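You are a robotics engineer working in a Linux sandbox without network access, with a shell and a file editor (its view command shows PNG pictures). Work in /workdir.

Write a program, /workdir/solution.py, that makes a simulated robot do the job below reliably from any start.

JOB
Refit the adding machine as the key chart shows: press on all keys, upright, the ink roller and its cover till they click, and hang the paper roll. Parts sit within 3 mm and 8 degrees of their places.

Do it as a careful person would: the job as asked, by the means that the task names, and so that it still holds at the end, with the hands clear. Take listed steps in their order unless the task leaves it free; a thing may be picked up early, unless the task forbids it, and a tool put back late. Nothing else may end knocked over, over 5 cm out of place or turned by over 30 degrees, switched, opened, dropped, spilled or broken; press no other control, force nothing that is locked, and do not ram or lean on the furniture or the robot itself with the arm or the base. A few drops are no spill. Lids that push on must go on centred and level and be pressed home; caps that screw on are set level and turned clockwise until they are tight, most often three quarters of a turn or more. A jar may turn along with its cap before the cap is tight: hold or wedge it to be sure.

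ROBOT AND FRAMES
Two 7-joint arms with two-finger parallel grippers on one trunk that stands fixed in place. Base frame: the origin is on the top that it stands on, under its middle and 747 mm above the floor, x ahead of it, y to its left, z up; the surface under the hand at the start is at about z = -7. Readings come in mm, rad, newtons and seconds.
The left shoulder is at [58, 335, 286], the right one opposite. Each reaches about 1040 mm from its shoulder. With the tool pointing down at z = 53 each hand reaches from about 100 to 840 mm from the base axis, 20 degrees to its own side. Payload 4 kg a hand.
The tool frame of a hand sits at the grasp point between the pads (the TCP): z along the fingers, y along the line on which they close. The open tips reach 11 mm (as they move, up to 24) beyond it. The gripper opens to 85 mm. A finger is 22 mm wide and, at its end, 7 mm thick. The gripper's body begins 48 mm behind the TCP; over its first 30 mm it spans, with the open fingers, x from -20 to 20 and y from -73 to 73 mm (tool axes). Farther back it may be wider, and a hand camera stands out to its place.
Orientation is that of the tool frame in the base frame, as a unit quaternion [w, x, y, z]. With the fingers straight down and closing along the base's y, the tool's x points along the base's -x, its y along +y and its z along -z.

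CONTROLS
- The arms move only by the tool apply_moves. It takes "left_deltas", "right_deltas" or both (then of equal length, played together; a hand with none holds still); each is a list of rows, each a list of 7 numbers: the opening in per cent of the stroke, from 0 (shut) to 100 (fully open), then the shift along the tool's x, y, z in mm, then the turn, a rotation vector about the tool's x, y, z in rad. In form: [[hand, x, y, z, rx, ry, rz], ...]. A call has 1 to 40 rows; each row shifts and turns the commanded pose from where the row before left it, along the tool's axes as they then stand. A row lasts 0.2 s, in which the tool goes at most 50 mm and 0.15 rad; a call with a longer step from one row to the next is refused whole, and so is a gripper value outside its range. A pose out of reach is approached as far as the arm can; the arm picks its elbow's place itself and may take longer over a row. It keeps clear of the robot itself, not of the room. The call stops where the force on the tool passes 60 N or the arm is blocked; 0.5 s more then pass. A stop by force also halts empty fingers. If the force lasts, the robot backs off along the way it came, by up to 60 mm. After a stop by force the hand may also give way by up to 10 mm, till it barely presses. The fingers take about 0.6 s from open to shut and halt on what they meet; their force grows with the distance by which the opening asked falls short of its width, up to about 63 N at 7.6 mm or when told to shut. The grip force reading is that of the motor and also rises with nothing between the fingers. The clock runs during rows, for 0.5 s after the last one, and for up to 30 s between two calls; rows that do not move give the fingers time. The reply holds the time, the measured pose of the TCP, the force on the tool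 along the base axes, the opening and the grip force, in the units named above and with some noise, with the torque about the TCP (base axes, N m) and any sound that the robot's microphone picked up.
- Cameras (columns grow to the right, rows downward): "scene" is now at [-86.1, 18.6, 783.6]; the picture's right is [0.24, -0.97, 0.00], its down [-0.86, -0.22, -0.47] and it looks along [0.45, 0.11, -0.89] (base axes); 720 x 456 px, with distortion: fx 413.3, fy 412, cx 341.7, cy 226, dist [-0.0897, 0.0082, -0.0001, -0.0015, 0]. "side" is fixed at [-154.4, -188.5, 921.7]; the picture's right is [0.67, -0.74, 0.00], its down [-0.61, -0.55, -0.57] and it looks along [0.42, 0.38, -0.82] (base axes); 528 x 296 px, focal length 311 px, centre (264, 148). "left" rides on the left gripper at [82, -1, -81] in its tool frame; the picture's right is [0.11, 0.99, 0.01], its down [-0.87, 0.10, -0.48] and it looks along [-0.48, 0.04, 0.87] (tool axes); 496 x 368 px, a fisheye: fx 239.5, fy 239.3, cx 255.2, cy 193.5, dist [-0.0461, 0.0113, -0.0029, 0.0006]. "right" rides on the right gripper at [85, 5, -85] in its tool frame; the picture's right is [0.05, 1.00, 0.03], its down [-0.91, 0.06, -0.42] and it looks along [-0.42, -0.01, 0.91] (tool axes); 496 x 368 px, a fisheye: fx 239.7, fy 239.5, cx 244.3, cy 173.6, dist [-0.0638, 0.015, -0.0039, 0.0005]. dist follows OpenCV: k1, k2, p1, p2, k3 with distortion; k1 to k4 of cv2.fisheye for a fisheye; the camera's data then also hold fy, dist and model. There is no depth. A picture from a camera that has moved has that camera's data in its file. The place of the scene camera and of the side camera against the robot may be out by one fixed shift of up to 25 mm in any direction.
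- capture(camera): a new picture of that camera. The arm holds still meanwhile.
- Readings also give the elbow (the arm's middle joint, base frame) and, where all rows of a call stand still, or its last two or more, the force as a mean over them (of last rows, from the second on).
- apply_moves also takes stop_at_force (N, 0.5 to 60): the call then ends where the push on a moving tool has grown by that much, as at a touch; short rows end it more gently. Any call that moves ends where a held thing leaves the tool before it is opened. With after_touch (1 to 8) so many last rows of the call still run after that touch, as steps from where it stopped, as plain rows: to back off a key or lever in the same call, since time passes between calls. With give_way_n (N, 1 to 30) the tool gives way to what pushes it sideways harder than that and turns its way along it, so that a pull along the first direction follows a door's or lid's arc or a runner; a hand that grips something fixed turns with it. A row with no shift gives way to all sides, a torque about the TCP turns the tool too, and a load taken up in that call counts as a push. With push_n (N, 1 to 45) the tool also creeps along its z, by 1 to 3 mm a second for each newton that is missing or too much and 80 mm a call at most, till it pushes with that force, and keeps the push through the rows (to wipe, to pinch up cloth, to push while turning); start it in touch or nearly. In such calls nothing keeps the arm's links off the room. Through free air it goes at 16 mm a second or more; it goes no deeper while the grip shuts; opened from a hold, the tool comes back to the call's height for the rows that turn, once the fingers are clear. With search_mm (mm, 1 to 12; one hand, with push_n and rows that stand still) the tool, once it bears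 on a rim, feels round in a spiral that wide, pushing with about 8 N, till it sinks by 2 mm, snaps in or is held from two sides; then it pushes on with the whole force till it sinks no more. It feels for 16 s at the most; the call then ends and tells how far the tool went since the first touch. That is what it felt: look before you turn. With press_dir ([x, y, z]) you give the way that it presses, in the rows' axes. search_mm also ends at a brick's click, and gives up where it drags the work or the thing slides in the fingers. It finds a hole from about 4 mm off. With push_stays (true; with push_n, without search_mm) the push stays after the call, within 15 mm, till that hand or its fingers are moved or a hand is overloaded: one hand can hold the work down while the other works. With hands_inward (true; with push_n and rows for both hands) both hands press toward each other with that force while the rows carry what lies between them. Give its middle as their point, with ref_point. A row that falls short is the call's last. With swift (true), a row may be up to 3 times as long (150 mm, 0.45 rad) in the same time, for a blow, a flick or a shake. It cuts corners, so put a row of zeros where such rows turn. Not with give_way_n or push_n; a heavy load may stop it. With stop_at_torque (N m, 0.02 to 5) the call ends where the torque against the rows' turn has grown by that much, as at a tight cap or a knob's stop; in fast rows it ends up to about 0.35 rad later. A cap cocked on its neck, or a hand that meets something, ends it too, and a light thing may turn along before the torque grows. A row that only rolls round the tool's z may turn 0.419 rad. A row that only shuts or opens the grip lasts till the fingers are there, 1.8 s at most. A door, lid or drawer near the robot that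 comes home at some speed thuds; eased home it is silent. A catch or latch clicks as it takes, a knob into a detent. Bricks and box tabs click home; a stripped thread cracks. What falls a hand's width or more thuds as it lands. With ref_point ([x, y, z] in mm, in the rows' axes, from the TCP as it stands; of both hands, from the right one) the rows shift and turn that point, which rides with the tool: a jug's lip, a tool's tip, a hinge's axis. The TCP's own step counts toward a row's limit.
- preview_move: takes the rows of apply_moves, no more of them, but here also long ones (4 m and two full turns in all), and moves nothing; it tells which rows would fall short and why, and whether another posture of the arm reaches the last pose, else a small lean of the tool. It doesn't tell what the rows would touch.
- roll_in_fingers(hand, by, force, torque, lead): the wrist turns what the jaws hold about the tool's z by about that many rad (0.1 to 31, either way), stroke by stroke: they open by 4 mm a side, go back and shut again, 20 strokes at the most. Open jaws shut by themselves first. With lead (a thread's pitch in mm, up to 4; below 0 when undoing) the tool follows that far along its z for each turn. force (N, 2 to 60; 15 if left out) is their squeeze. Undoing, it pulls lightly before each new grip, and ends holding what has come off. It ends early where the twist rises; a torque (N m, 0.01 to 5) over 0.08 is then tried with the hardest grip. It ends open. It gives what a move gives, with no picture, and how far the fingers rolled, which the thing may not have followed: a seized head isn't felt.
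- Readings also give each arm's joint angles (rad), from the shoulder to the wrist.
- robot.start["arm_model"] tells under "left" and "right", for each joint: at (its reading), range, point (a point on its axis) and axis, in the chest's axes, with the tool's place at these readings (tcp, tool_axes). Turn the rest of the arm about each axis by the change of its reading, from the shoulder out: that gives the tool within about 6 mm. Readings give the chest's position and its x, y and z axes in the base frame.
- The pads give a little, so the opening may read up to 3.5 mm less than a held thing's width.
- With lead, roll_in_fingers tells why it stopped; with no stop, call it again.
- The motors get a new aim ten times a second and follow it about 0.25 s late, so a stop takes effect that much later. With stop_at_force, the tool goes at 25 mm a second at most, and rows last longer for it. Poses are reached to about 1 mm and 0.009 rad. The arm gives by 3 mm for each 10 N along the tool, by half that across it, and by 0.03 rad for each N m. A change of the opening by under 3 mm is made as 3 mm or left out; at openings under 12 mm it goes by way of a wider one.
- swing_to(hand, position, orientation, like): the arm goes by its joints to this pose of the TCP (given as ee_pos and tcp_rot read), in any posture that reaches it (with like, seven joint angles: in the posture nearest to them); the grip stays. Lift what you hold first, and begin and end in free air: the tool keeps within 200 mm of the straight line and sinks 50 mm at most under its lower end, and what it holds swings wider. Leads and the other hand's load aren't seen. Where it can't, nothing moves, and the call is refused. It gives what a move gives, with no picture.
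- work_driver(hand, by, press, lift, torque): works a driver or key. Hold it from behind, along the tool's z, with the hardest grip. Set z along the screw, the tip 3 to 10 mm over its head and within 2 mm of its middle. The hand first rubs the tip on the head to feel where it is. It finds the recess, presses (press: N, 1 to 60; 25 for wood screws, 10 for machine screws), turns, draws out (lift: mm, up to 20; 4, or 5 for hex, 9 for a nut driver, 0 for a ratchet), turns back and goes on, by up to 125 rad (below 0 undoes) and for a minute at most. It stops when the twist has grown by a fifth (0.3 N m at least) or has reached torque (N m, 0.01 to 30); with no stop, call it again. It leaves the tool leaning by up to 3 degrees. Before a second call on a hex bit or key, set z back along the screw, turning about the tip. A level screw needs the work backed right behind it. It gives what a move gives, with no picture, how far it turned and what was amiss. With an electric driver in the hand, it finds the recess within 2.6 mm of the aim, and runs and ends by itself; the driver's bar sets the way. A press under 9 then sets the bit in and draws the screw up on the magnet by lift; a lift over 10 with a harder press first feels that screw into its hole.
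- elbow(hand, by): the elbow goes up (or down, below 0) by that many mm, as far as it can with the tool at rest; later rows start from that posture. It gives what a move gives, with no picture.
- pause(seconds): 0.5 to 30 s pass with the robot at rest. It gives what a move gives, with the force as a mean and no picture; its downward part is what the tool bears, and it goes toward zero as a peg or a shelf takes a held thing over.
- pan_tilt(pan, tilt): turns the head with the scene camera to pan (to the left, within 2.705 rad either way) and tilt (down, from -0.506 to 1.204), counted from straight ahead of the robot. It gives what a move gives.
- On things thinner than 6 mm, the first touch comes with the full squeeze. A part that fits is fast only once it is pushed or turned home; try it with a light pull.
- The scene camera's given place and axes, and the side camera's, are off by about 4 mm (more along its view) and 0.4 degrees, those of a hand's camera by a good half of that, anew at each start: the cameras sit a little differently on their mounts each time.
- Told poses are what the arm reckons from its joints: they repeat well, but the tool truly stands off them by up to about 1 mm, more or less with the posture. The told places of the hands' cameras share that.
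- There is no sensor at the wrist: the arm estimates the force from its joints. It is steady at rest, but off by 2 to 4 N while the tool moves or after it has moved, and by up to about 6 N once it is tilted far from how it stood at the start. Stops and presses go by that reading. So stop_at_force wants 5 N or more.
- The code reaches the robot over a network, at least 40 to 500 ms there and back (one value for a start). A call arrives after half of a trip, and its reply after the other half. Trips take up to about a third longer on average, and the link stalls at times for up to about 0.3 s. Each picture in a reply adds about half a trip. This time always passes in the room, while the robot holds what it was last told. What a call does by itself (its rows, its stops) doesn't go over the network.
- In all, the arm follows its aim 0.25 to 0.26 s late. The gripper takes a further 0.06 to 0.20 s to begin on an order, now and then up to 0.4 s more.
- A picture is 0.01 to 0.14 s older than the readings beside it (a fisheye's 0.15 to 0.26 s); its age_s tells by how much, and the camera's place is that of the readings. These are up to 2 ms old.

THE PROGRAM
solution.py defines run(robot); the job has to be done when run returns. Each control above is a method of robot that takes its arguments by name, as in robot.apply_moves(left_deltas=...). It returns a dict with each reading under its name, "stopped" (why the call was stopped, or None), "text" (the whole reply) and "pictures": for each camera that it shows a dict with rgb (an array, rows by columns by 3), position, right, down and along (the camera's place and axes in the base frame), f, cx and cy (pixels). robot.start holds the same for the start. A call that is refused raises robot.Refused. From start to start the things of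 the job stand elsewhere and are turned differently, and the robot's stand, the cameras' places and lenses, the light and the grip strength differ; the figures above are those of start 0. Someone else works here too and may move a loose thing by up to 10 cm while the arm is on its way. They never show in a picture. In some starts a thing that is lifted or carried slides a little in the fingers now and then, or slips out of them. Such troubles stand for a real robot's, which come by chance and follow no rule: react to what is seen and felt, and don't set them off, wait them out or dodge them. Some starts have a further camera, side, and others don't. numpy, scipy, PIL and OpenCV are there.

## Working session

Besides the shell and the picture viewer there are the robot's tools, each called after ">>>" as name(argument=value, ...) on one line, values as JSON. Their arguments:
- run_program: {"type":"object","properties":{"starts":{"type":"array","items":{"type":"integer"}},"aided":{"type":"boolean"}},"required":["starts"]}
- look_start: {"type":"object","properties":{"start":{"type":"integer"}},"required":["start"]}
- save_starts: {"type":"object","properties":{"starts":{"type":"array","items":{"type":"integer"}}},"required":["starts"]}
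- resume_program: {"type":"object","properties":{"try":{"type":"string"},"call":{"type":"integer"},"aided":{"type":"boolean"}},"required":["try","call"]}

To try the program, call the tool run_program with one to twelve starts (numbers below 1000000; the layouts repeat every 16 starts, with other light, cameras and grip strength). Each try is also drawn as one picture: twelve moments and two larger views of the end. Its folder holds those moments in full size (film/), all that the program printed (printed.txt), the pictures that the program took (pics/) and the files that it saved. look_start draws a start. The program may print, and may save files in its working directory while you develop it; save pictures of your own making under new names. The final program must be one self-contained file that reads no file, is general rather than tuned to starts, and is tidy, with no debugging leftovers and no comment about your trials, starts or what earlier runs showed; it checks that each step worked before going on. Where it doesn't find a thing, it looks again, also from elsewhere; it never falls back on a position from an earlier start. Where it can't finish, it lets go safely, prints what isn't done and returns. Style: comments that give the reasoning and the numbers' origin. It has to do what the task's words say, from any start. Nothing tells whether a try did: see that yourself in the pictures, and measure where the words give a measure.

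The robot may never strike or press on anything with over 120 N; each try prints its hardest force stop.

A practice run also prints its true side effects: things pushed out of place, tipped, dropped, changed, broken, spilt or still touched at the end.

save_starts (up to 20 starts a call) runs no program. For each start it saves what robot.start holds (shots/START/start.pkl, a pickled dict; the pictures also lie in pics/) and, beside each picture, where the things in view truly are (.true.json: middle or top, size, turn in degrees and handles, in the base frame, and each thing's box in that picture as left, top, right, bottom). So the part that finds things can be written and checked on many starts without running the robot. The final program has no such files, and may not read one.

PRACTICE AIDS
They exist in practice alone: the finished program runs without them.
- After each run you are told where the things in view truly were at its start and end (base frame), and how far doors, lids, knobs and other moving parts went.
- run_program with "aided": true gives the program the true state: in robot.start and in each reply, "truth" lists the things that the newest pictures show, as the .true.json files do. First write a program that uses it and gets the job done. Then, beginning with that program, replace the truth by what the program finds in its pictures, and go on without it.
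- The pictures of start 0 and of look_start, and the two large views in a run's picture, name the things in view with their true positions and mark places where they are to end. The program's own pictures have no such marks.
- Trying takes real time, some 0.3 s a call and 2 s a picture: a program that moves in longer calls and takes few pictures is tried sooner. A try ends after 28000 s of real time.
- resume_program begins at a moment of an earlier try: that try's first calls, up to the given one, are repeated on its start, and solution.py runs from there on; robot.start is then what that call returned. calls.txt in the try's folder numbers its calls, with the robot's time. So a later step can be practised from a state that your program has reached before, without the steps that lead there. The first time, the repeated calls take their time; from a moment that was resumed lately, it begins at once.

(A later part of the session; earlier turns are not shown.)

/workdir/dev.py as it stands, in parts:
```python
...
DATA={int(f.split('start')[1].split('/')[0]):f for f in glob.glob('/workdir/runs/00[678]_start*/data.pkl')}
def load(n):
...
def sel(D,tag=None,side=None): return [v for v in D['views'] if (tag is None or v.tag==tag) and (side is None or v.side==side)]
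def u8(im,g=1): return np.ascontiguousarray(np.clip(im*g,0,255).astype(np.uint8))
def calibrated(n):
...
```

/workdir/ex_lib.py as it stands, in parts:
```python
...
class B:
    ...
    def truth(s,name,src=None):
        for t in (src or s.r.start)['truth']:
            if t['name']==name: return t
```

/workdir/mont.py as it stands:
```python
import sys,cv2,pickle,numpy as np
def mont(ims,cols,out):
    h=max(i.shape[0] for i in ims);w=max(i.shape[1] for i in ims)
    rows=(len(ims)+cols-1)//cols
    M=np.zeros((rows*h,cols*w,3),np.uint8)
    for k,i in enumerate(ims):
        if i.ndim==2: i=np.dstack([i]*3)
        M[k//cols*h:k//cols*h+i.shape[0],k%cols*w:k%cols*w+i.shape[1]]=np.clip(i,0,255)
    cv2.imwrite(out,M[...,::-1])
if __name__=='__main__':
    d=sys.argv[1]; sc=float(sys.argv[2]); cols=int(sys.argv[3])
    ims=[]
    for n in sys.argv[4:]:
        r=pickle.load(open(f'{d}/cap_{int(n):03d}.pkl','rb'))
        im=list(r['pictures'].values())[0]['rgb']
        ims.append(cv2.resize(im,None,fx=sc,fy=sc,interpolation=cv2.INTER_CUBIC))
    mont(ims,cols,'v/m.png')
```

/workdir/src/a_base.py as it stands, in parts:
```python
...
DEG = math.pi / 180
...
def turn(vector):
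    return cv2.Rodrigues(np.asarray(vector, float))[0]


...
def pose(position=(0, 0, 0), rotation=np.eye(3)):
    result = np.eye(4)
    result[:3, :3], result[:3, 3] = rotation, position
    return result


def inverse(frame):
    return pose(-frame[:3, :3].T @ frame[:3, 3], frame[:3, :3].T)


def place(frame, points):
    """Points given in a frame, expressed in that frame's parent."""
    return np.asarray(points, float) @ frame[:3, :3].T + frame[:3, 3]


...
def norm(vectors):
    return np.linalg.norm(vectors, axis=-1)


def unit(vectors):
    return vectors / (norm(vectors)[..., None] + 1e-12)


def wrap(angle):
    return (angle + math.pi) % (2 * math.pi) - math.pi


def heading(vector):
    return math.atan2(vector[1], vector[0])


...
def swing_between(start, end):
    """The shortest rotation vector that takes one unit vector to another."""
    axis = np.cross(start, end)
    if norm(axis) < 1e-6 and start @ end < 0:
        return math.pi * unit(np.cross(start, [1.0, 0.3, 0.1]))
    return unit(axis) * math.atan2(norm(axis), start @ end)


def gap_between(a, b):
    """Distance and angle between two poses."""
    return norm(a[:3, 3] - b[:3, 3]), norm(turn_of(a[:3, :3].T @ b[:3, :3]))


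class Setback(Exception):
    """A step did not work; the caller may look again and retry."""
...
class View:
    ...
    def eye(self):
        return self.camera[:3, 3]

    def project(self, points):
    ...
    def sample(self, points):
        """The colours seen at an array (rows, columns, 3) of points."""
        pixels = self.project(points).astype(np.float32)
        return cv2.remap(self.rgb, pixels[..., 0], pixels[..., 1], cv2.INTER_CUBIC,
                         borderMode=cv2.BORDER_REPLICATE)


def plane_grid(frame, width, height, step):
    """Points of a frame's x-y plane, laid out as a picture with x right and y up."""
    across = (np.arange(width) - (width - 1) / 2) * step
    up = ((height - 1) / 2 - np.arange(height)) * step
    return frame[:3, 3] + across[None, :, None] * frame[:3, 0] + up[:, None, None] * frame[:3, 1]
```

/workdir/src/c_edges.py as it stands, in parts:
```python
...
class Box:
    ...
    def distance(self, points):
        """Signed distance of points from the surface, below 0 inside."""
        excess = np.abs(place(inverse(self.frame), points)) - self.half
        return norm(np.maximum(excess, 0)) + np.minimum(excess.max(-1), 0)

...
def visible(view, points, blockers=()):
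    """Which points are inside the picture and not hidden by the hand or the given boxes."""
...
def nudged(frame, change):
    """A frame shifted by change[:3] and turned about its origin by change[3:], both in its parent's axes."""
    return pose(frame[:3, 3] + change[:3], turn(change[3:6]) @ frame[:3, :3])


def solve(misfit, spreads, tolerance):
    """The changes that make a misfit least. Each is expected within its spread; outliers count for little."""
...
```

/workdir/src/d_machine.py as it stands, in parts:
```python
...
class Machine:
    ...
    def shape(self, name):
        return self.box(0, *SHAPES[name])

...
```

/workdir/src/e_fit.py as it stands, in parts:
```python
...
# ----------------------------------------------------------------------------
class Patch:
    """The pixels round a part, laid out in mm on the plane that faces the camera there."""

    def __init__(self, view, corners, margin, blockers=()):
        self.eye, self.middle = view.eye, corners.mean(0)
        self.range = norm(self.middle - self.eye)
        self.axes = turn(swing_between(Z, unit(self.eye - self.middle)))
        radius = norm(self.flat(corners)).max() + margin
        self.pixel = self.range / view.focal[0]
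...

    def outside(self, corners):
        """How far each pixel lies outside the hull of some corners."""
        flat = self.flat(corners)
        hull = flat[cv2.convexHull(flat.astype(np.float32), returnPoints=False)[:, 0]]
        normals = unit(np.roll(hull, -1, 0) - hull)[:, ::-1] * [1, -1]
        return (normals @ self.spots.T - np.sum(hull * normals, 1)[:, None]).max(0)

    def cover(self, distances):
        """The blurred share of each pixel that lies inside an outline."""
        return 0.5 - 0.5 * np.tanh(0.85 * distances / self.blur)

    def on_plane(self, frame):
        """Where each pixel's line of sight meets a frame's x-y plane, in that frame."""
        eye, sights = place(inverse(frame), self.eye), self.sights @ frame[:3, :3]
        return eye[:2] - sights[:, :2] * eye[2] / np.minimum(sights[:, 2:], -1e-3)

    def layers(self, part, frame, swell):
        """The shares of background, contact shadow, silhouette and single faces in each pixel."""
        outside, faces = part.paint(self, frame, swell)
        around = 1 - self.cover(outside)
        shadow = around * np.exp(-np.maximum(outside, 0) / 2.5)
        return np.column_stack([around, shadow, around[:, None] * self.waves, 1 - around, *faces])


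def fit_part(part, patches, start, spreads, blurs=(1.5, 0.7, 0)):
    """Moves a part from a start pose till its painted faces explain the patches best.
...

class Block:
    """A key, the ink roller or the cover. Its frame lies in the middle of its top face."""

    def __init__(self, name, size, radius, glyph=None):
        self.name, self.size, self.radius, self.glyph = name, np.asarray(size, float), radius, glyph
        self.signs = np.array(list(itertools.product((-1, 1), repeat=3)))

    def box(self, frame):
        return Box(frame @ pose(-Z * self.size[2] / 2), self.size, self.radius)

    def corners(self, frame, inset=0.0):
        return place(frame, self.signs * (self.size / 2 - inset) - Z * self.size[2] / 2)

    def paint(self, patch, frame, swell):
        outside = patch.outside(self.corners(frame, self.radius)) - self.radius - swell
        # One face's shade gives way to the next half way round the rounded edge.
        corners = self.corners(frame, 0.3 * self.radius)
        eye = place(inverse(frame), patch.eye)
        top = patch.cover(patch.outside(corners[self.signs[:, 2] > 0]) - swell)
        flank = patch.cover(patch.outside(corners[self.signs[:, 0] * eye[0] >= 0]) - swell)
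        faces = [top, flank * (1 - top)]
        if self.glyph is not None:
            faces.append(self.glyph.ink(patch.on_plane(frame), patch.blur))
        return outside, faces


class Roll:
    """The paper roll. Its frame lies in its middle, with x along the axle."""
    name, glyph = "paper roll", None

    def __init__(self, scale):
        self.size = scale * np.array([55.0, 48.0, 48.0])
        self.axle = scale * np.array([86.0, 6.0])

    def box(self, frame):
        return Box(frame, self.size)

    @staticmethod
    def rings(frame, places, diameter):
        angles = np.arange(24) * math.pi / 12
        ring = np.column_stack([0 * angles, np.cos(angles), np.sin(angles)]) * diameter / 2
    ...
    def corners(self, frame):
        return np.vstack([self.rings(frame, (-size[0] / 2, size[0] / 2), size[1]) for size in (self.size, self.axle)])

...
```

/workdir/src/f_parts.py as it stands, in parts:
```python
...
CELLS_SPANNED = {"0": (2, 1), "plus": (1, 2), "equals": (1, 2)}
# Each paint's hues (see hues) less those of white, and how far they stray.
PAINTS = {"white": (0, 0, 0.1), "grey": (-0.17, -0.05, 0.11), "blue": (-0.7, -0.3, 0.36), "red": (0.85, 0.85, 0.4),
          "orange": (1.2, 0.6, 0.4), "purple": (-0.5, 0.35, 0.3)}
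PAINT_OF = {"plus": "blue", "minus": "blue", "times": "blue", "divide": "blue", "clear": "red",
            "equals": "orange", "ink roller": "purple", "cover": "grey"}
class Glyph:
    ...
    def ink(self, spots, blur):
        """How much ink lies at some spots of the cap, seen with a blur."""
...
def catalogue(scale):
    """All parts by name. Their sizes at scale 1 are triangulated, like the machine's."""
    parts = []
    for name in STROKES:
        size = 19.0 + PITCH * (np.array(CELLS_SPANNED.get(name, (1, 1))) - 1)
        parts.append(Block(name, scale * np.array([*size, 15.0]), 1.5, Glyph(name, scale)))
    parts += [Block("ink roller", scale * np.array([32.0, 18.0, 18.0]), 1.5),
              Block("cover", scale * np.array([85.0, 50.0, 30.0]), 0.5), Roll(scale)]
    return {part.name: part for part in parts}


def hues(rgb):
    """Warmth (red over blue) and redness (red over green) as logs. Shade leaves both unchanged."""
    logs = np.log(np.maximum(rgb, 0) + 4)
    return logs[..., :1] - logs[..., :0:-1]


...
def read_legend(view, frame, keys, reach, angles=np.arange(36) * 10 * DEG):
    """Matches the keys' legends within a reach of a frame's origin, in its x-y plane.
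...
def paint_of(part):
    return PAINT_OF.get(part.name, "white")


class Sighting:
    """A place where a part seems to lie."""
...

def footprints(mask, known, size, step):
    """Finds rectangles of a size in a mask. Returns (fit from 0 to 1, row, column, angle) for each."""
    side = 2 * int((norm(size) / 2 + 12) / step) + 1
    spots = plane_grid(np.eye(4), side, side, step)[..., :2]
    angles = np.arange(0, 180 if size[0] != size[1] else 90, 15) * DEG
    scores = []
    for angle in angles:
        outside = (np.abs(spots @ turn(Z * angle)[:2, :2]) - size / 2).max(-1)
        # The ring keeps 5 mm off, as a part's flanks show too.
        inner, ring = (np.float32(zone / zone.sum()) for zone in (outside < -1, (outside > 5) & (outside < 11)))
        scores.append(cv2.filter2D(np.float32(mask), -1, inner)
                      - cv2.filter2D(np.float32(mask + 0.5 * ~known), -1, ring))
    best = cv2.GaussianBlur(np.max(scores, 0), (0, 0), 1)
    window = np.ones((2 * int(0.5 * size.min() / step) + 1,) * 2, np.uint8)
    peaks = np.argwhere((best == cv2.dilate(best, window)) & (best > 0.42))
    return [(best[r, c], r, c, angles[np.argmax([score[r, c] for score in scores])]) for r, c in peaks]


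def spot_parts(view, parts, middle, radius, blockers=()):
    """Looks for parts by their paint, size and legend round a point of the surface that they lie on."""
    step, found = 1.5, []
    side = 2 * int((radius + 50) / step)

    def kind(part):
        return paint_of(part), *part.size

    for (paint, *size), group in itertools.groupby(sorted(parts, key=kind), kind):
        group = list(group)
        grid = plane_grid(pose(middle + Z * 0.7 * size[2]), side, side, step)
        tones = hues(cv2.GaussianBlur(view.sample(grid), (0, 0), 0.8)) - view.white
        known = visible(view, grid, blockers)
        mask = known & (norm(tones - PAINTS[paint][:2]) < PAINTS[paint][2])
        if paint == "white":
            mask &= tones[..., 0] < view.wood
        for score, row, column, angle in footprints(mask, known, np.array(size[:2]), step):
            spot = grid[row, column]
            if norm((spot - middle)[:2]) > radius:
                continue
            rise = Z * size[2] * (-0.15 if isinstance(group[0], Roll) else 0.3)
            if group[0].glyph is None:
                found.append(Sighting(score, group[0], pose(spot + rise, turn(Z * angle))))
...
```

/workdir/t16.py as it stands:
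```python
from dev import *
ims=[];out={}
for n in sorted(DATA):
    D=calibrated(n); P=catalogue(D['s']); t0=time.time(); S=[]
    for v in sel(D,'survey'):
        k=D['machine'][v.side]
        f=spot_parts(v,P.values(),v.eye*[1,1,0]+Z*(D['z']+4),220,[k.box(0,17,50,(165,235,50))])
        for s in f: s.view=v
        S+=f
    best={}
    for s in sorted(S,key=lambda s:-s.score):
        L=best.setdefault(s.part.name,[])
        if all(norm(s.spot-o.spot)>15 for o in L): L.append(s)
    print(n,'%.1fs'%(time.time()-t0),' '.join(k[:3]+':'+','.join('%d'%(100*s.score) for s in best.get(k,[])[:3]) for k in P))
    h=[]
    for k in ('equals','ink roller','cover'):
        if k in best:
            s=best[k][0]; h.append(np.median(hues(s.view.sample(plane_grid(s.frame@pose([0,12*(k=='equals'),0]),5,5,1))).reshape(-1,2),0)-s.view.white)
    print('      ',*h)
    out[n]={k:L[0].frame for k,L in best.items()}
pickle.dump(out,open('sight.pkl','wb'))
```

```bash
cd /workdir && cat > t17.py <<'E'
from dev import *
from scipy.optimize import minimize
S=pickle.load(open('sight.pkl','rb')); ims=[]
def show(p,part,f,z=150):
    L=p.layers(part,f,0); m=p.picture.copy(); m[p.used]=L@np.linalg.lstsq(L,p.colours,rcond=None)[0]
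    return [cv2.resize(u8(i,1.3),(z,z),interpolation=cv2.INTER_CUBIC) for i in(p.picture,m)]
if __name__=='__main__':
  for name in ('ink roller','cover','paper roll'):
    R=[]
    for n in (1,3,9,10,13):
        D=calibrated(n); s=D['s']; part=catalogue(s)[name]; f=S[n][name]
        vs=sorted(sel(D,None,'right'),key=lambda v:norm(v.eye-f[:3,3])); use=[]
        for v in vs:
            if Patch(v,part.corners(f),5).share>.85 and all(norm(v.eye-o.eye)>60 for o in use): use.append(v)
        use=use[:4]
        for m in (10,6): f,c=fit_part(part,[Patch(v,part.corners(f),m) for v in use],f,[8,8,8,.3*(name!='paper roll'),.3,.3],(3,1.5,0))
        x=np.r_[part.size[:2],part.axle]/s if name=='paper roll' else np.r_[part.size/s,part.radius]
        for it in range(2):
            ps=[Patch(v,part.corners(f),4) for v in use]
            class W:
                pass
            def setx(x):
                if name=='paper roll': part.size=s*np.array([x[0],x[1],x[1]]); part.axle=s*x[2:4]
                else: part.size=s*x[:3]; part.radius=abs(x[3])
            Wm=np.array([[1,1,1],[6,0,-6],[4,-8,4]]).T/3.
            def res(y):
                setx(y[:4]); g=f@pose(y[4:7],turn(y[7:10]/30)); o=[]
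                for p in ps:
                    L=p.layers(part,g,0); o.append(((p.colours-L@np.linalg.solve(L.T@L+.01*np.eye(L.shape[1]),L.T@p.colours))/p.colours.mean(0)*100@Wm).ravel())
                return np.concatenate(o+[y[4:]*.1])
            r=least_squares(res,np.r_[x,np.zeros(6)],loss='soft_l1',f_scale=4,max_nfev=15,jac='2-point',diff_step=None); x=r.x[:4]; setx(x); f=f@pose(r.x[4:7],turn(r.x[7:10]/30))
        print(name,n,len(use),x,'z',f[2,3]-D['z'],'tilt',f[2,:2]); R.append(x)
        if n in(1,3,9,13): ims+=show(ps[0],part,f)+show(ps[1],part,f)
    print(np.median(R,0))
  mont(ims,8,'v/m.png')
E
python t17.py
```

```text
ink roller 1 4 [29.79 17.74 16.4   2.6 ] z 22.910816605654464 tilt [-0.02  0.05]
ink roller 3 4 [29.42 17.21 14.53  2.48] z 25.198518752758265 tilt [-0.03  0.02]
ink roller 9 4 [28.46 16.42 14.25  0.86] z 23.44757566565074 tilt [ 0.02 -0.03]
ink roller 10 4 [28.63 16.1  15.09 -0.98] z 14.131214101278346 tilt [-0.   -0.07]
ink roller 13 4 [28.71 16.88 15.53  0.92] z 24.335948379279625 tilt [0.   0.05]
[28.71 16.88 15.09  0.92]
cover 1 4 [84.4  48.22 27.6   0.  ] z 34.40759907902241 tilt [ 0.   -0.01]
cover 3 4 [84.38 48.66 27.32  0.  ] z 37.35493882014389 tilt [-0. -0.]
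cover 9 4 [84.53 48.23 27.56 -0.  ] z 35.392305147293804 tilt [ 0.   -0.02]
cover 10 4 [83.91 48.37 25.84  0.  ] z 33.791478299673386 tilt [-0.    0.01]
cover 13 4 [84.77 48.51 27.68  0.  ] z 36.17104871070258 tilt [ 0. -0.]
[84.4  48.37 27.56  0.  ]
paper roll 1 3 [56.93 46.85 84.75  6.03] z 30.421482415481066 tilt [0.01 0.09]
paper roll 3 3 [56.63 45.86 84.49  5.86] z 33.74387072706884 tilt [-0.01  0.08]
paper roll 9 4 [55.04 42.87 84.08  6.9 ] z 35.53819283078506 tilt [-0.04 -0.14]
paper roll 10 3 [54.94 42.4  83.02  6.06] z 34.569458308468725 tilt [ 0.02 -0.09]
paper roll 13 4 [56.68 46.17 84.19  5.55] z 33.00088319513816 tilt [-0.    0.05]
[56.63 45.86 84.19  6.03]
```

View /workdir/v/m.png

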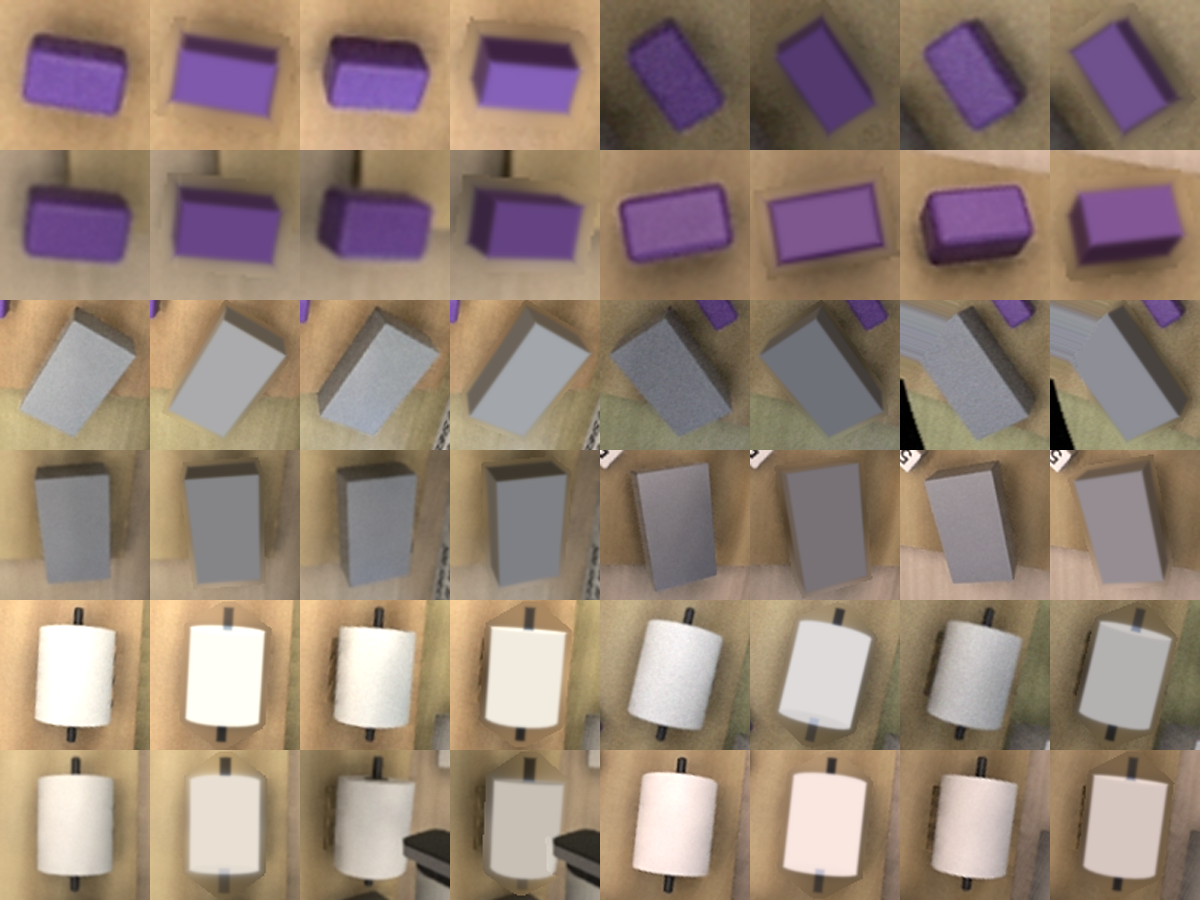

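```bash
cd /workdir && python - <<'E'
s=open('/workdir/src/e_fit.py').read()
a=s.index('class Block:')
s=s[:a]+'''class Block:
    """A key, the ink roller or the cover. Its frame lies in the middle of its top face."""

    def __init__(self, name, size, radius, glyph=None):
        self.name, self.size, self.radius, self.glyph = name, np.asarray(size, float), radius, glyph
        # One face's shade gives way to the next half way round the rounded edge between them.
        core, bevel = self.size / 2 - radius, radius * math.sqrt(0.5)
        quarters = [(a, b, math.cos(t), math.sin(t)) for a in (-1, 1) for b in (-1, 1) for t in (0, 0.785, 1.57)]
        self.top = np.array([core * [a, b, 1] + bevel * np.array([a * c, b * s, 1]) for a, b, c, s in quarters])
        self.flank = np.array([core * [1, a, b] + bevel * np.array([1, a * c, b * s]) for a, b, c, s in quarters])

    def box(self, frame):
        return Box(frame @ pose(-Z * self.size[2] / 2), self.size, self.radius)

    def corners(self, frame):
        return self.box(frame).corners()

    def paint(self, patch, frame, swell):
        """How far each pixel lies outside the silhouette, and the shares of the faces in it."""
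        middle = self.box(frame).frame
        outside = patch.outside(Box(middle, self.size - 2 * self.radius).corners()) - self.radius - swell
        facing = np.copysign(1, place(inverse(frame), patch.eye))
        top, flank = (patch.cover(patch.outside(place(middle, face)) - swell) for face in (self.top, self.flank * facing))
        spots = patch.on_plane(frame)
        faces = [top, top[:, None] * np.clip(spots / self.size[:2], -1, 1), flank * (1 - top)]
        return outside, faces + ([self.glyph.ink(spots, patch.blur)] if self.glyph else [])


class Roll:
    """The paper roll. Its frame lies in its middle, with x along the axle."""
    name, glyph = "paper roll", None

    def __init__(self, scale):
        self.size = scale * np.array([57.0, 48.0, 48.0])
        self.axle = scale * np.array([84.0, 6.0])

    def box(self, frame):
        return Box(frame, self.size)

    @staticmethod
    def rings(frame, places, diameter):
        angles = np.arange(24) * math.pi / 12
        ring = np.column_stack([0 * angles, np.cos(angles), np.sin(angles)]) * diameter / 2
        return place(frame, np.vstack([ring + X * x for x in places]))

    def corners(self, frame):
        return np.vstack([self.rings(frame, (-size[0] / 2, size[0] / 2), size[1]) for size in (self.size, self.axle)])

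    def paint(self, patch, frame, swell):
        def outside(places, diameter):
            return patch.outside(self.rings(frame, places, diameter)) - swell

        half, eye = self.size[0] / 2, place(inverse(frame), patch.eye)
        paper, faces = outside((-half, half), self.size[1]), []
        barrel = patch.cover(paper)
        for end in (-1, 1):
            axle = patch.cover(outside((end * half, end * self.axle[0] / 2), self.axle[1]))
            if end * eye[0] > half:
                disc = patch.cover(outside([end * half], self.size[1]))
                faces += [axle, axle * patch.cover(paper), disc * (1 - axle)]
                barrel = barrel * (1 - disc)
            else:
                faces += [axle * (1 - patch.cover(paper)), 0 * axle, 0 * axle]
        # The barrel darkens toward its sides.
        across = unit(np.cross(frame[:3, 0], patch.eye - frame[:3, 3]))
        aside = np.clip(patch.sights @ across / (self.size[1] / 2), -1, 1)
        return paper, faces + [barrel[:, None] * aside[:, None] ** [1, 2, 5, 6]]
'''
open('/workdir/src/e_fit.py','w').write(s)
s=open('/workdir/src/f_parts.py').read()
s=s.replace('[32.0, 18.0, 18.0]), 1.5','[30.0, 18.0, 16.0]), 2.5').replace('[85.0, 50.0, 30.0]), 0.5','[84.3, 48.3, 27.7]), 0.3')
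open('/workdir/src/f_parts.py','w').write(s)
E
sed -i 's/for n in (1,3,9,10,13):/for n in (0,1,3,5,9,10,13):/' t17.py; python t17.py
```

```text
ink roller 0 4 [28.81 16.85 14.7   1.65] z 15.399843574407166 tilt [ 0.01 -0.02]
ink roller 1 4 [29.54 17.15 16.96  2.82] z 23.200022328301184 tilt [-0.02  0.03]
ink roller 3 4 [28.29 15.6  14.14  2.74] z 25.028640242919593 tilt [-0.02 -0.  ]
ink roller 5 4 [28.94 15.45 17.97  2.04] z 17.77622289352832 tilt [-0.01  0.03]
ink roller 9 4 [28.73 16.55 15.59  2.29] z 23.99293631093502 tilt [ 0.02 -0.03]
ink roller 10 4 [28.09 15.19 14.81  2.08] z 14.47401767521551 tilt [ 0.01 -0.04]
ink roller 13 4 [29.8  17.78 17.67  3.23] z 25.26746068817961 tilt [-0.01  0.03]
[28.81 16.55 15.59  2.29]
cover 0 4 [85.33 48.36 31.64  3.46] z 37.713339429172294 tilt [ 0.01 -0.01]
cover 1 4 [83.44 47.08 27.13 -0.  ] z 34.40698252439458 tilt [-0.   -0.01]
cover 3 4 [83.54 47.51 29.    1.44] z 38.255344352242524 tilt [0. 0.]
cover 5 4 [84.17 47.79 30.09  2.35] z 38.06560761936561 tilt [ 0.   -0.01]
cover 9 4 [84.   47.97 28.64  1.22] z 36.11116928915316 tilt [ 0.   -0.02]
cover 10 4 [84.28 48.58 28.63  2.1 ] z 34.766157399083625 tilt [-0.    0.02]
cover 13 4 [83.79 48.05 28.56  0.63] z 36.82783528624952 tilt [ 0.   -0.01]
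[84.   47.97 28.64  1.44]
paper roll 0 4 [57.36 48.22 84.79  6.65] z 30.818703494123092 tilt [0.   0.04]
paper roll 1 3 [57.3  48.43 84.9   6.44] z 29.329599581123613 tilt [-0.    0.01]
paper roll 3 3 [57.06 48.1  84.71  6.44] z 32.322784116807725 tilt [-0.01  0.04]
paper roll 5 4 [57.13 48.15 84.83  6.22] z 32.07310687364529 tilt [-0.   -0.03]
paper roll 9 4 [57.15 48.28 85.01  6.74] z 30.923290820161494 tilt [-0.    0.03]
paper roll 10 3 [56.97 48.46 84.51  6.27] z 29.554357612497782 tilt [ 0.01 -0.02]
paper roll 13 4 [57.13 48.23 84.6   6.37] z 31.328295399812767 tilt [-0.    0.09]
[57.13 48.23 84.79  6.44]
```

```bash
cd /workdir && python - <<'E'
s=open('/workdir/src/e_fit.py').read()
s=s.replace('[57.0, 48.0, 48.0]','[57.1, 48.2, 48.2]').replace('[84.0, 6.0]','[84.8, 6.4]')
open('/workdir/src/e_fit.py','w').write(s)
s=open('/workdir/src/f_parts.py').read()
s=s.replace('[30.0, 18.0, 16.0]), 2.5','[28.5, 16.3, 16.0]), 2.3').replace('[84.3, 48.3, 27.7]), 0.3','[84.0, 48.0, 28.7]), 1.0')
s+='''

def measure(sighting, parts, views, blockers=()):
    """Which part a sighting really is and how it lies, from close views. The first looks straight down on it."""
    part, frame = sighting.part, sighting.frame
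    guesses = [(part, frame)]
    if part.glyph:
        alike = [key for key in parts if key.glyph and (paint_of(key), *key.size) == (paint_of(part), *part.size)]
        matches, guesses = read_legend(views[0], frame, alike, 5), []
        for score, key, guess in matches:
            new = all(key is not other or gap_between(guess, taken)[1] > 25 * DEG for other, taken in guesses)
            if score > matches[0][0] - 0.1 and new and len(guesses) < 6:
                guesses.append((key, guess))
    lean = 0.02 if isinstance(part, Roll) else 0.3
    spreads = [5, 5, 8, lean, lean, 0.2]
    size = part.size.min()

    def best_fit(guesses, margin, blurs):
        corners = np.vstack([key.corners(guess) for key, guess in guesses])
        patches = [Patch(view, corners, margin, blockers) for view in views]
        patches = [patch for patch in patches if patch.share > 0.55]
        if len(patches) < 2:
            raise Setback(f"the {part.name} was not seen from two sides")
        fits = [(key, *fit_part(key, patches, guess, spreads, blurs)) for key, guess in guesses]
        measure.debug.append(sorted(round(float(f[2]), 3) for f in fits)[:3])
        return min(fits, key=lambda fit: fit[2])[:2]

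    measure.debug = []
    part, frame = best_fit(guesses, 0.4 * size, (0.15 * size, 0.07 * size, 0))
    if part.glyph:
        # With the outline known, try the legend the other ways up again.
        turns = range(0, 4, 1 if part.size[0] == part.size[1] else 2)
        part, frame = best_fit([(part, frame @ pose(rotation=turn(Z * k * math.pi / 2))) for k in turns], 3, (0,))
    # A part either lies flat or leans on a board's edge, 8 mm high.
    tilt = swing_between(frame[:3, 2], Z)
    if norm(tilt) < 0.7 * 8 / part.size.max():
        frame, spreads = nudged(frame, [0, 0, 0, *tilt]), [5, 5, 8, 0, 0, 0.2]
    part, frame = best_fit([(part, frame)], 3.5, (0, 0))
    score = read_legend(views[0], frame, [part], 0, [0])[0][0] if part.glyph else sighting.score
    return Sighting(score, part, frame)
'''
open('/workdir/src/f_parts.py','w').write(s)
E
cat > t18.py <<'E'
from dev import *
from t17 import show
names=dict(one='1',two='2',three='3',four='4',five='5',six='6',seven='7',eight='8',nine='9')
ims=[];errs=[];T=[]
for n in sorted(DATA):
    D=calibrated(n); P=catalogue(D['s'])
    for name in D['truth']:
        vs=sel(D,name)
        if 'keycap' not in name or len(vs)<2: continue
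        t=vs[0].truth.get(name) or D['truth'][name]; k=name.split()[0]; k=names.get(k,k); c=np.array(t['centre'])
        t0=time.time(); f=spot_parts(vs[0],P.values(),c*[1,1,0]+Z*(D['z']+4),15)
        f=[s for s in f if s.part.glyph and np.all(s.part.size==P[k].size)]
        if not f: print(n,k,'not spotted'); continue
        s=measure(max(f,key=lambda s:s.score),P.values(),vs); T.append(time.time()-t0)
        mid=s.part.box(s.frame).frame[:3,3]; e=np.r_[mid-c,wrap(heading(s.frame[:3,0])-t['yaw']*DEG)/DEG]; tilt=math.acos(min(1,s.frame[2,2]))/DEG
        errs.append(e); h=t['foot_top_z'][1]-t['foot_top_z'][0]
        if s.part.name!=k or np.abs(e).max()>2.2 or tilt>1 or h>17.5 or k=='8' or s.score<.88 or measure.debug[1][1]-measure.debug[1][0]<.04:
            print(n,k,s.part.name,'%.2f'%s.score,e,'tilt %.0f'%tilt,h,t.get('tilt'),measure.debug[:2])
            if k!='8': ims+=sum([show(Patch(v,s.part.corners(s.frame),4),s.part,s.frame,120) for v in vs],[])
print(len(errs),np.median(np.abs(errs),0),np.mean(T))
mont(ims,12,'v/m.png')
E
python t18.py
```

```text
0 8 8 0.98 [-1.17 -0.74 -0.44 -0.28] tilt 0 15.0 0 [[0.799, 0.843], [0.829, 0.884, 1.133]]
0 clear not spotted
0 plus plus 0.99 [-1.    0.61 -1.41 -0.09] tilt 0 15.0 0 [[1.094, 1.099, 2.03], [0.926, 0.94]]
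1 8 8 0.96 [ 1.03  0.25 -0.01 -0.13] tilt 0 14.0 0 [[0.799, 0.821], [0.84, 0.875, 1.122]]
1 6 6 0.93 [ 0.84 -0.05 -0.04  0.33] tilt 29 25.0 28 [[0.912], [0.958, 1.1, 1.106]]
2 plus plus 0.96 [ 0.14  0.06  0.93 -0.06] tilt 0 14.0 0 [[1.051, 1.061, 1.963], [0.976, 1.015]]
3 8 8 0.97 [-0.48 -0.54 -0.81  0.3 ] tilt 0 16.0 0 [[0.714, 0.756, 0.759], [0.785, 0.851, 1.065]]
3 5 5 0.96 [-0.47 -0.23 -1.02 -0.81] tilt 30 27.0 30 [[1.047], [1.01, 1.11, 1.201]]
3 plus plus 0.98 [-0.29 -0.31 -0.76  0.28] tilt 0 15.0 0 [[0.734, 0.74, 1.746], [0.757, 0.78]]
5 times times 0.99 [ 0.01 -0.05 -0.51 -0.29] tilt 0 16.0 0 [[1.03, 1.032, 1.09], [1.109, 1.129, 1.226]]
6 7 7 0.96 [ 0.99  0.32 -2.61 -0.36] tilt 0 14.0 0 [[0.904], [0.84, 0.927, 0.927]]
6 minus minus 0.97 [ 0.04  0.58 -0.11 -0.38] tilt 0 15.0 0 [[0.989, 1.033], [1.041, 1.073, 1.079]]
9 8 8 0.98 [-0.74 -0.14  0.88  0.24] tilt 0 15.0 0 [[0.892, 0.925], [0.922, 0.991, 1.247]]
9 divide divide 0.99 [-1.73  0.3  -6.06  0.43] tilt 0 15.0 0 [[0.7, 0.737, 0.935], [0.711, 0.748, 0.759]]
9 times times 0.98 [-0.44 -1.15  0.1  88.93] tilt 0 15.0 0 [[0.96, 0.968, 0.974], [1.073, 1.075, 1.095]]
9 2 2 0.98 [ 0.8   0.57  0.06 -0.28] tilt 26 22.0 26 [[0.883, 0.986], [0.887, 1.024, 1.138]]
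10 8 8 0.96 [0.29 0.56 0.54 0.55] tilt 0 14.0 0 [[0.849, 0.891], [0.908, 0.964, 1.136]]
10 minus minus 0.97 [ 1.19  0.43 -0.2   0.13] tilt 0 14.0 0 [[1.006], [1.031, 1.053, 1.056]]
12 8 8 0.96 [0.08 0.56 0.33 0.09] tilt 0 14.0 0 [[0.841, 0.861], [0.871, 0.926, 1.139]]
12 clear not spotted
13 8 8 0.96 [ 0.93 -0.03  0.1   0.04] tilt 0 15.0 0 [[0.83, 0.853], [0.864, 0.904, 1.143]]
13 9 6 0.80 [ 0.42 -0.59  0.02 -1.01] tilt 34 26.0 34 [[1.052, 1.217], [1.086, 1.186, 1.19]]
112 [0.46 0.37 0.46 0.28] 0.8616110341889518
```

View /workdir/v/m.png

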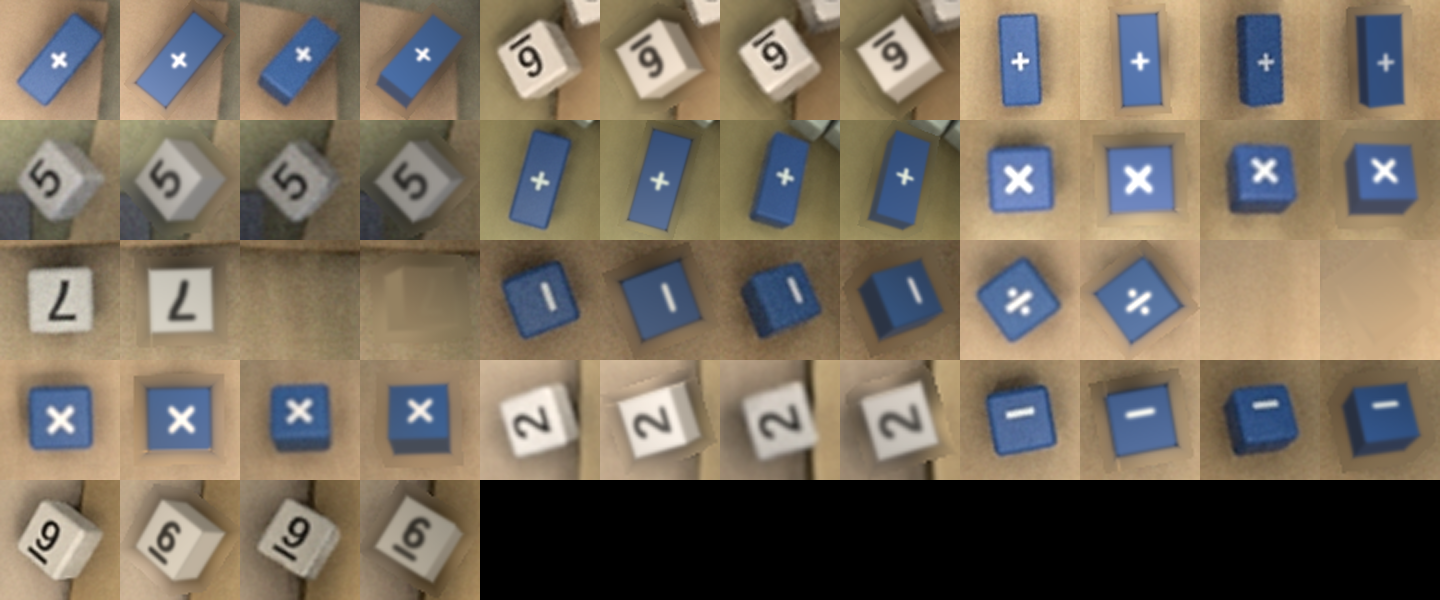

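```bash
cd /workdir && python - <<'E'
s=open('/workdir/src/e_fit.py').read()
s=s.replace('''    def outside(self, corners):
        """How far each pixel lies outside the hull of some corners."""
        flat = self.flat(corners)
''','''    def outside(self, corners, radius=0.0):
        """How far each pixel lies outside the hull of some corners, or of balls round them."""
        flat = self.flat(corners)
        if radius:
            flat = (flat[:, None] + radius * CIRCLE[::2]).reshape(-1, 2)
''')
s=s.replace('''class Patch:''','''CIRCLE = np.array([(math.cos(k * 15 * DEG), math.sin(k * 15 * DEG)) for k in range(24)])


class Patch:''')
s=s.replace("patch.outside(Box(middle, self.size - 2 * self.radius).corners()) - self.radius - swell","patch.outside(Box(middle, self.size - 2 * self.radius).corners(), self.radius) - swell")
s=s.replace('''        angles = np.arange(24) * math.pi / 12
        ring = np.column_stack([0 * angles, np.cos(angles), np.sin(angles)]) * diameter / 2
''','''        ring = CIRCLE @ np.array([Y, Z]) * diameter / 2
''')
open('/workdir/src/e_fit.py','w').write(s)
s=open('/workdir/src/f_parts.py').read()
a=s.index('def footprints')
s=s[:a]+'''def footprints(mask, known, size, step):
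    """Finds rectangles of a size in a mask. Returns (fit from 0 to 1, row, column, angle) for each."""
    side = 2 * int((norm(size) / 2 + 12) / step) + 1
    spots = plane_grid(np.eye(4), side, side, step)[..., :2]
    angles = np.arange(0, 180 if size[0] != size[1] else 90, 15) * DEG
    scores = []
    for angle in angles:
        outside = (np.abs(spots @ turn(Z * angle)[:2, :2]) - size / 2).max(-1)
        # The ring keeps 5 mm off, as a part's flanks show too.
        inner, ring = (np.float32(zone / zone.sum()) for zone in (outside < -1, (outside > 5) & (outside < 11)))
        scores.append(cv2.filter2D(np.float32(mask), -1, inner) ** 2
                      - cv2.filter2D(np.float32(mask + 0.5 * ~known), -1, ring))
    best = cv2.GaussianBlur(np.max(scores, 0), (0, 0), 0.7)
    peaks = np.argwhere((best == cv2.dilate(best, np.ones((13, 13), np.uint8))) & (best > 0.45))
    return [(best[r, c], r, c, angles[np.argmax([score[r, c] for score in scores])]) for r, c in peaks]


def kind(part):
    """Parts of one kind differ in nothing but their legends."""
    return PAINT_OF.get(part.name, "white"), *part.size


def painted(view, grid, paint):
    """Which points of a grid show a paint."""
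    tones = hues(cv2.GaussianBlur(view.sample(grid), (0, 0), 0.8)) - view.white
    like = norm(tones - PAINTS[paint][:2]) < PAINTS[paint][2]
    return like & (tones[..., 0] < view.wood) if paint == "white" else like


def spot_parts(view, parts, middle, radius, blockers=()):
    """Looks for parts by their paint, size and legend round a point of the surface that they lie on."""
    found = []
    for (paint, *size), group in itertools.groupby(sorted(parts, key=kind), kind):
        group, step = list(group), min(size[:2]) / 12
        side = 2 * int((radius + max(size)) / step)
        grid = plane_grid(pose(middle + Z * 0.7 * size[2]), side, side, step)
        known = visible(view, grid, blockers)
        mask = np.uint8(known & painted(view, grid, paint))
        if group[0].glyph:
            mask = cv2.morphologyEx(mask, cv2.MORPH_CLOSE, np.ones((5, 5), np.uint8))     # fills the legend
        for fit, row, column, angle in footprints(mask, known, np.array(size[:2]), step):
            spot = grid[row, column] + Z * size[2] * (-0.2 if isinstance(group[0], Roll) else 0.3)
            if norm((spot - middle)[:2]) > radius:
                continue
            if group[0].glyph is None:
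                found.append(Sighting(fit, group[0], pose(spot, turn(Z * angle))))
                continue
            angles = np.arange(36) * 10 * DEG
            if size[0] != size[1]:
                angles = angles[np.abs(np.sin(angles - angle)) < 0.5]
            score, key, frame = read_legend(view, pose(spot), group, 7, angles)[0]
            if score > 0.62:
                found.append(Sighting(0.7 * score + 0.3 * fit, key, frame))
    return distinct(found)


def distinct(sightings):
    """The best sighting of each place, the best of all first."""
    kept = []
    for sighting in sorted(sightings, key=lambda s: -s.score):
        if all(norm((sighting.spot - other.spot)[:2]) > 0.7 * other.part.size[:2].min() for other in kept):
            kept.append(sighting)
    return kept


def likeness(part, frame, view, blockers=()):
    """How well a view bears out that a part lies at a pose, from 0 to 1."""
    grid = place(frame, plane_grid(np.eye(4), 12, 12, 0.07) * part.size)
    seen = visible(view, grid, blockers)
    share = np.sum(painted(view, grid, kind(part)[0]) & seen) / max(seen.sum(), 40)
    return min(read_legend(view, frame, [part], 0.6, [0])[0][0], 5 * share) if part.glyph else share


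def measure(sighting, parts, views, blockers=()):
    """Which part a sighting really is and how it lies, from close views. The first looks straight down on it."""
    part, frame = sighting.part, sighting.frame
    alike = [other for other in parts if kind(other) == kind(part)]
    lean = 0.02 if isinstance(part, Roll) else 0.3
    spreads = [5, 5, 8, lean, lean, 0.2]

    def best_fit(guesses, margin, blurs):
        corners = np.vstack([key.corners(guess) for key, guess in guesses])
        patches = [Patch(view, corners, margin, blockers) for view in views]
        patches = [patch for patch in patches if patch.share > 0.55]
        if len(patches) < 2:
            raise Setback(f"the {part.name} was not seen from two sides")
        fits = [(key, *fit_part(key, patches, guess, spreads, blurs)) for key, guess in guesses]
        measure.debug.append(sorted(round(float(f[2]), 3) for f in fits)[:3])
        return min(fits, key=lambda fit: fit[2])[:2]

    def readings(matches):
        taken = []
        for score, key, guess in matches:
            new = all(key is not other or gap_between(guess, known)[1] > 25 * DEG for other, known in taken)
            if score > matches[0][0] - 0.1 and new and len(taken) < 6:
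                taken.append((key, guess))
        return taken

    measure.debug = []
    size = part.size.min()
    guesses = readings(read_legend(views[0], frame, alike, 5)) if part.glyph else [(part, frame)]
    part, frame = best_fit(guesses, 0.4 * size, (0.15 * size, 0.07 * size, 0))
    # A part either lies flat or leans on a board's edge, 8 mm high.
    tilt = swing_between(frame[:3, 2], Z)
    if norm(tilt) < min(0.7 * 8 / part.size.max(), 10 * DEG):
        frame, spreads = nudged(frame, [0, 0, 0, *tilt]), [5, 5, 8, 0, 0, 0.2]
    if part.glyph:
        # With the outline known, the legend reads without distortion.
        part, frame = best_fit(readings(read_legend(views[0], frame, alike, 1.2, np.arange(4) * 90 * DEG)), 3, (0,))
    part, frame = best_fit([(part, frame)], 3.5, (0, 0))
    return Sighting(min(likeness(part, frame, view, blockers) for view in views), part, frame)
'''
open('/workdir/src/f_parts.py','w').write(s)
E
sed -i "s/ or k=='8' or s.score<.88 or measure.debug\[1\]\[1\]-measure.debug\[1\]\[0\]<.04:/ or s.score<.88 or (measure.debug[1]+[9])[1]-measure.debug[1][0]<.03:/" t18.py; python t18.py; python t16.py | grep -v '^   '
```

```text
1 6 6 0.93 [ 0.83 -0.05 -0.07  0.25] tilt 28 25.0 28 [[0.902], [0.942]]
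2 plus plus 0.96 [ 0.14  0.06  0.9  -0.05] tilt 0 14.0 0 [[1.038, 1.054, 1.954], [1.041, 1.069, 1.979]]
3 5 5 0.96 [-0.47 -0.22 -1.03 -0.77] tilt 30 27.0 30 [[1.056], [1.004]]
6 7 7 -0.23 [ 1.01  0.31 -2.96 -0.36] tilt 0 14.0 0 [[0.902], [0.84]]
9 divide divide 0.00 [-1.81  0.3  -6.68  0.41] tilt 0 15.0 0 [[0.685, 0.709, 0.914], [0.695, 0.749, 0.859]]
9 times times 0.99 [ -0.6   -0.34  -0.17 -90.26] tilt 11 15.0 0 [[0.934, 0.941, 0.945], [1.047, 1.094, 1.119]]
9 2 2 0.98 [ 0.83  0.56  0.07 -0.36] tilt 27 22.0 26 [[0.911, 0.999, 1.006], [0.868]]
13 9 9 0.92 [ 0.39 -0.66 -0.02 -0.54] tilt 34 26.0 34 [[0.994, 1.026], [1.025]]
13 plus plus 0.93 [ 0.55 -0.59 -0.09 -0.49] tilt 0 15.0 0 [[1.048, 1.068, 1.871], [1.018, 1.044, 1.899]]
114 [0.47 0.34 0.45 0.26] 0.751693704672027
0 10.6s 0:94 1:95 2:95 3:95 4:96 5:96 6:96,73,71 7:96 8:97 9:96,68,68 poi:95 plu:96 min:96 tim:96,95 div:96 equ:96 cle: ink:94 cov:91 pap:91,68,53
1 11.0s 0:94 1:95 2:93 3:94 4:94 5:93 6:84,71,68 7:94 8:95 9:91 poi:96 plu:96 min:95 tim:96 div:93 equ:93 cle:98 ink:97 cov:79 pap:93,60,52
2 4.1s 0: 1: 2: 3: 4: 5:94 6: 7:94 8: 9: poi: plu:96 min:95 tim: div: equ: cle: ink:99 cov:84 pap:96,54
3 9.8s 0:97 1:97 2:95 3:91 4:96 5: 6:96,72,67 7:96,59 8:97 9:96,68 poi:93 plu:98 min:95,82 tim:97 div:96 equ:92 cle:87 ink:97 cov:86 pap:85,58,56
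5 10.2s 0:96 1:96 2:92 3:92 4:96 5:96 6:90,73,71 7:95 8:95 9:95,64 poi:87 plu:93 min:96 tim:96 div:95 equ:96 cle:97 ink:75 cov:71,45 pap:90,54,53
6 11.1s 0:96 1:95 2:96 3:96 4:95 5:95 6:95,73,72 7:94,64 8:93 9:92,69,68 poi:96 plu:97 min:97 tim:96 div:95 equ:94 cle:75 ink:93 cov:87,52,47 pap:95,56,53
9 11.0s 0:97 1:91 2:93 3:96 4:96 5:96 6:95,80,73 7:95,82 8:96 9:95,67 poi:96 plu:97 min:93 tim:97,96 div:96 equ:98,66 cle:89 ink:95 cov:86,57,46 pap:95,54,54
10 11.7s 0:94 1:96 2:96 3:94 4:94 5:95 6:93,72,70 7:94,70 8:94 9:95 poi:97 plu:97 min:96 tim:96 div:95 equ:90 cle:96 ink:96 cov:82 pap:93,56,54
12 11.5s 0:95 1:96 2:96 3:94 4:95 5:96 6:95,73,71 7:95,65 8:94 9:95 poi: plu:94 min:95 tim:96,96 div:96 equ:96 cle:92 ink:98 cov:89,53,51 pap:85,59,55
13 9.9s 0:93 1: 2:91 3:92 4:95 5:91 6:88,70,70 7:93,65 8:94 9:78 poi:96 plu:95 min:93 tim: div:93 equ:93 cle:97 ink:92 cov:82 pap:91,53,52
```

```bash
cd /workdir && python - <<'E'
s=open('/workdir/src/f_parts.py').read()
a=s.index("# Each paint's hues"); b=s.index('PAINT_OF = ')
s=s[:a]+'''# Where each paint lies from white among the hues (see hues): direction and its play in degrees, and the
# least and most distance. The boards have orange's direction, but stay within 0.8 of white.
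PAINTS = {"white": (0, 180, 0, 0.1), "grey": (198, 50, 0.06, 0.32), "blue": (203, 22, 0.33, 3),
          "red": (47, 13, 0.4, 3), "orange": (24, 9, 0.88, 3), "purple": (138, 25, 0.2, 3)}
'''+s[b:]
s=s.replace('''    like = norm(tones - PAINTS[paint][:2]) < PAINTS[paint][2]
''','''    direction, play, least, most = PAINTS[paint]
    like = np.abs(wrap(np.arctan2(tones[..., 1], tones[..., 0]) - direction * DEG)) <= play * DEG
    like &= (least <= norm(tones)) & (norm(tones) < most)
''')
s=s.replace("if norm(tilt) < min(0.7 * 8 / part.size.max(), 10 * DEG):","if norm(tilt) < 0.8 * 8 / norm(part.size[:2]):")
open('/workdir/src/f_parts.py','w').write(s)
E
python t16.py | grep -v '^   ' | sed 's/.*poi/poi/'
cat > t19.py <<'E'
from dev import *
ims=[]
for n,off,C in ((2,(265,5),[(47,43),(797,97),(713,591),(62,539)]),(0,(222,5),[(45,27),(772,129),(667,622),(45,508)])):
    D=calibrated(n); v=sel(D,'scene')[0]; px=(np.array(C)+.5)/3.5-.5+off
    def F(x): return pose([x[0],x[1],D['z']],turn(Z*(x[2]-math.pi/2))@turn(X*x[3]))
    r=least_squares(lambda x:(v.project(place(F(x),[[0,x[5],0],[x[4],x[5],0],[x[4],0,0],[0,0,0]]))-px).ravel(),[500,300,0,1,400,280])
    print(r.x,r.x[3]/DEG,r.fun,D['s']); k=r.x[4]/400
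    im=u8(v.sample(plane_grid(F(r.x)@pose([200*k,150*k,0]),801,601,.5*k)),1.2)
    im[::100,::3]=255,0,0; im[::3,::100]=255,0,0; ims.append(im)
mont(ims[:1],1,'v/m.png')
E
python t19.py
```

```text
poi:95 plu:97 min:96,59 tim:97,97 div:96 equ:96 cle:96 ink:99 cov:92 pap:91,68,53
poi:96 plu:96 min:96 tim:96 div:94 equ:93 cle:96 ink:99 cov:81 pap:93,60,52
poi: plu:97 min:96 tim: div: equ: cle: ink:99 cov:85 pap:96,54
poi:93 plu:98 min:96,81 tim:97 div:97 equ:92 cle:93 ink:99 cov:89 pap:85,58,56
poi:87 plu:94 min:97 tim:97 div:96 equ:96 cle:97 ink:90 cov:77,52,45 pap:90,54,53
poi:96 plu:98 min:97 tim:97 div:95 equ:94 cle:97 ink:98 cov:87,54,51 pap:95,56,53
poi:96 plu:97 min:95 tim:97,96 div:97 equ:98,61 cle:97 ink:99 cov:88,55,46 pap:95,54,54
poi:97 plu:97 min:96,57 tim:97 div:95 equ:90 cle:97 ink:99 cov:84 pap:93,56,54
poi: plu:95 min:96 tim:97,96 div:97 equ:96 cle:98 ink:99 cov:90,51,45 pap:85,59,55
poi:96 plu:95 min:93 tim: div:93 equ:94 cle:97 ink:97 cov:84 pap:91,53,52
[517.31 265.86   0.02   1.04 434.5  311.31] 59.8177293920694 [ 0.05  0.36  0.12 -0.34 -0.11  0.21 -0.06 -0.23] 0.9288389513108615
[558.11 356.53  -0.11   1.04 446.81 316.57] 59.44923462301077 [-0.02  0.11 -0.04 -0.11  0.04  0.13  0.03 -0.13] 1.0
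```

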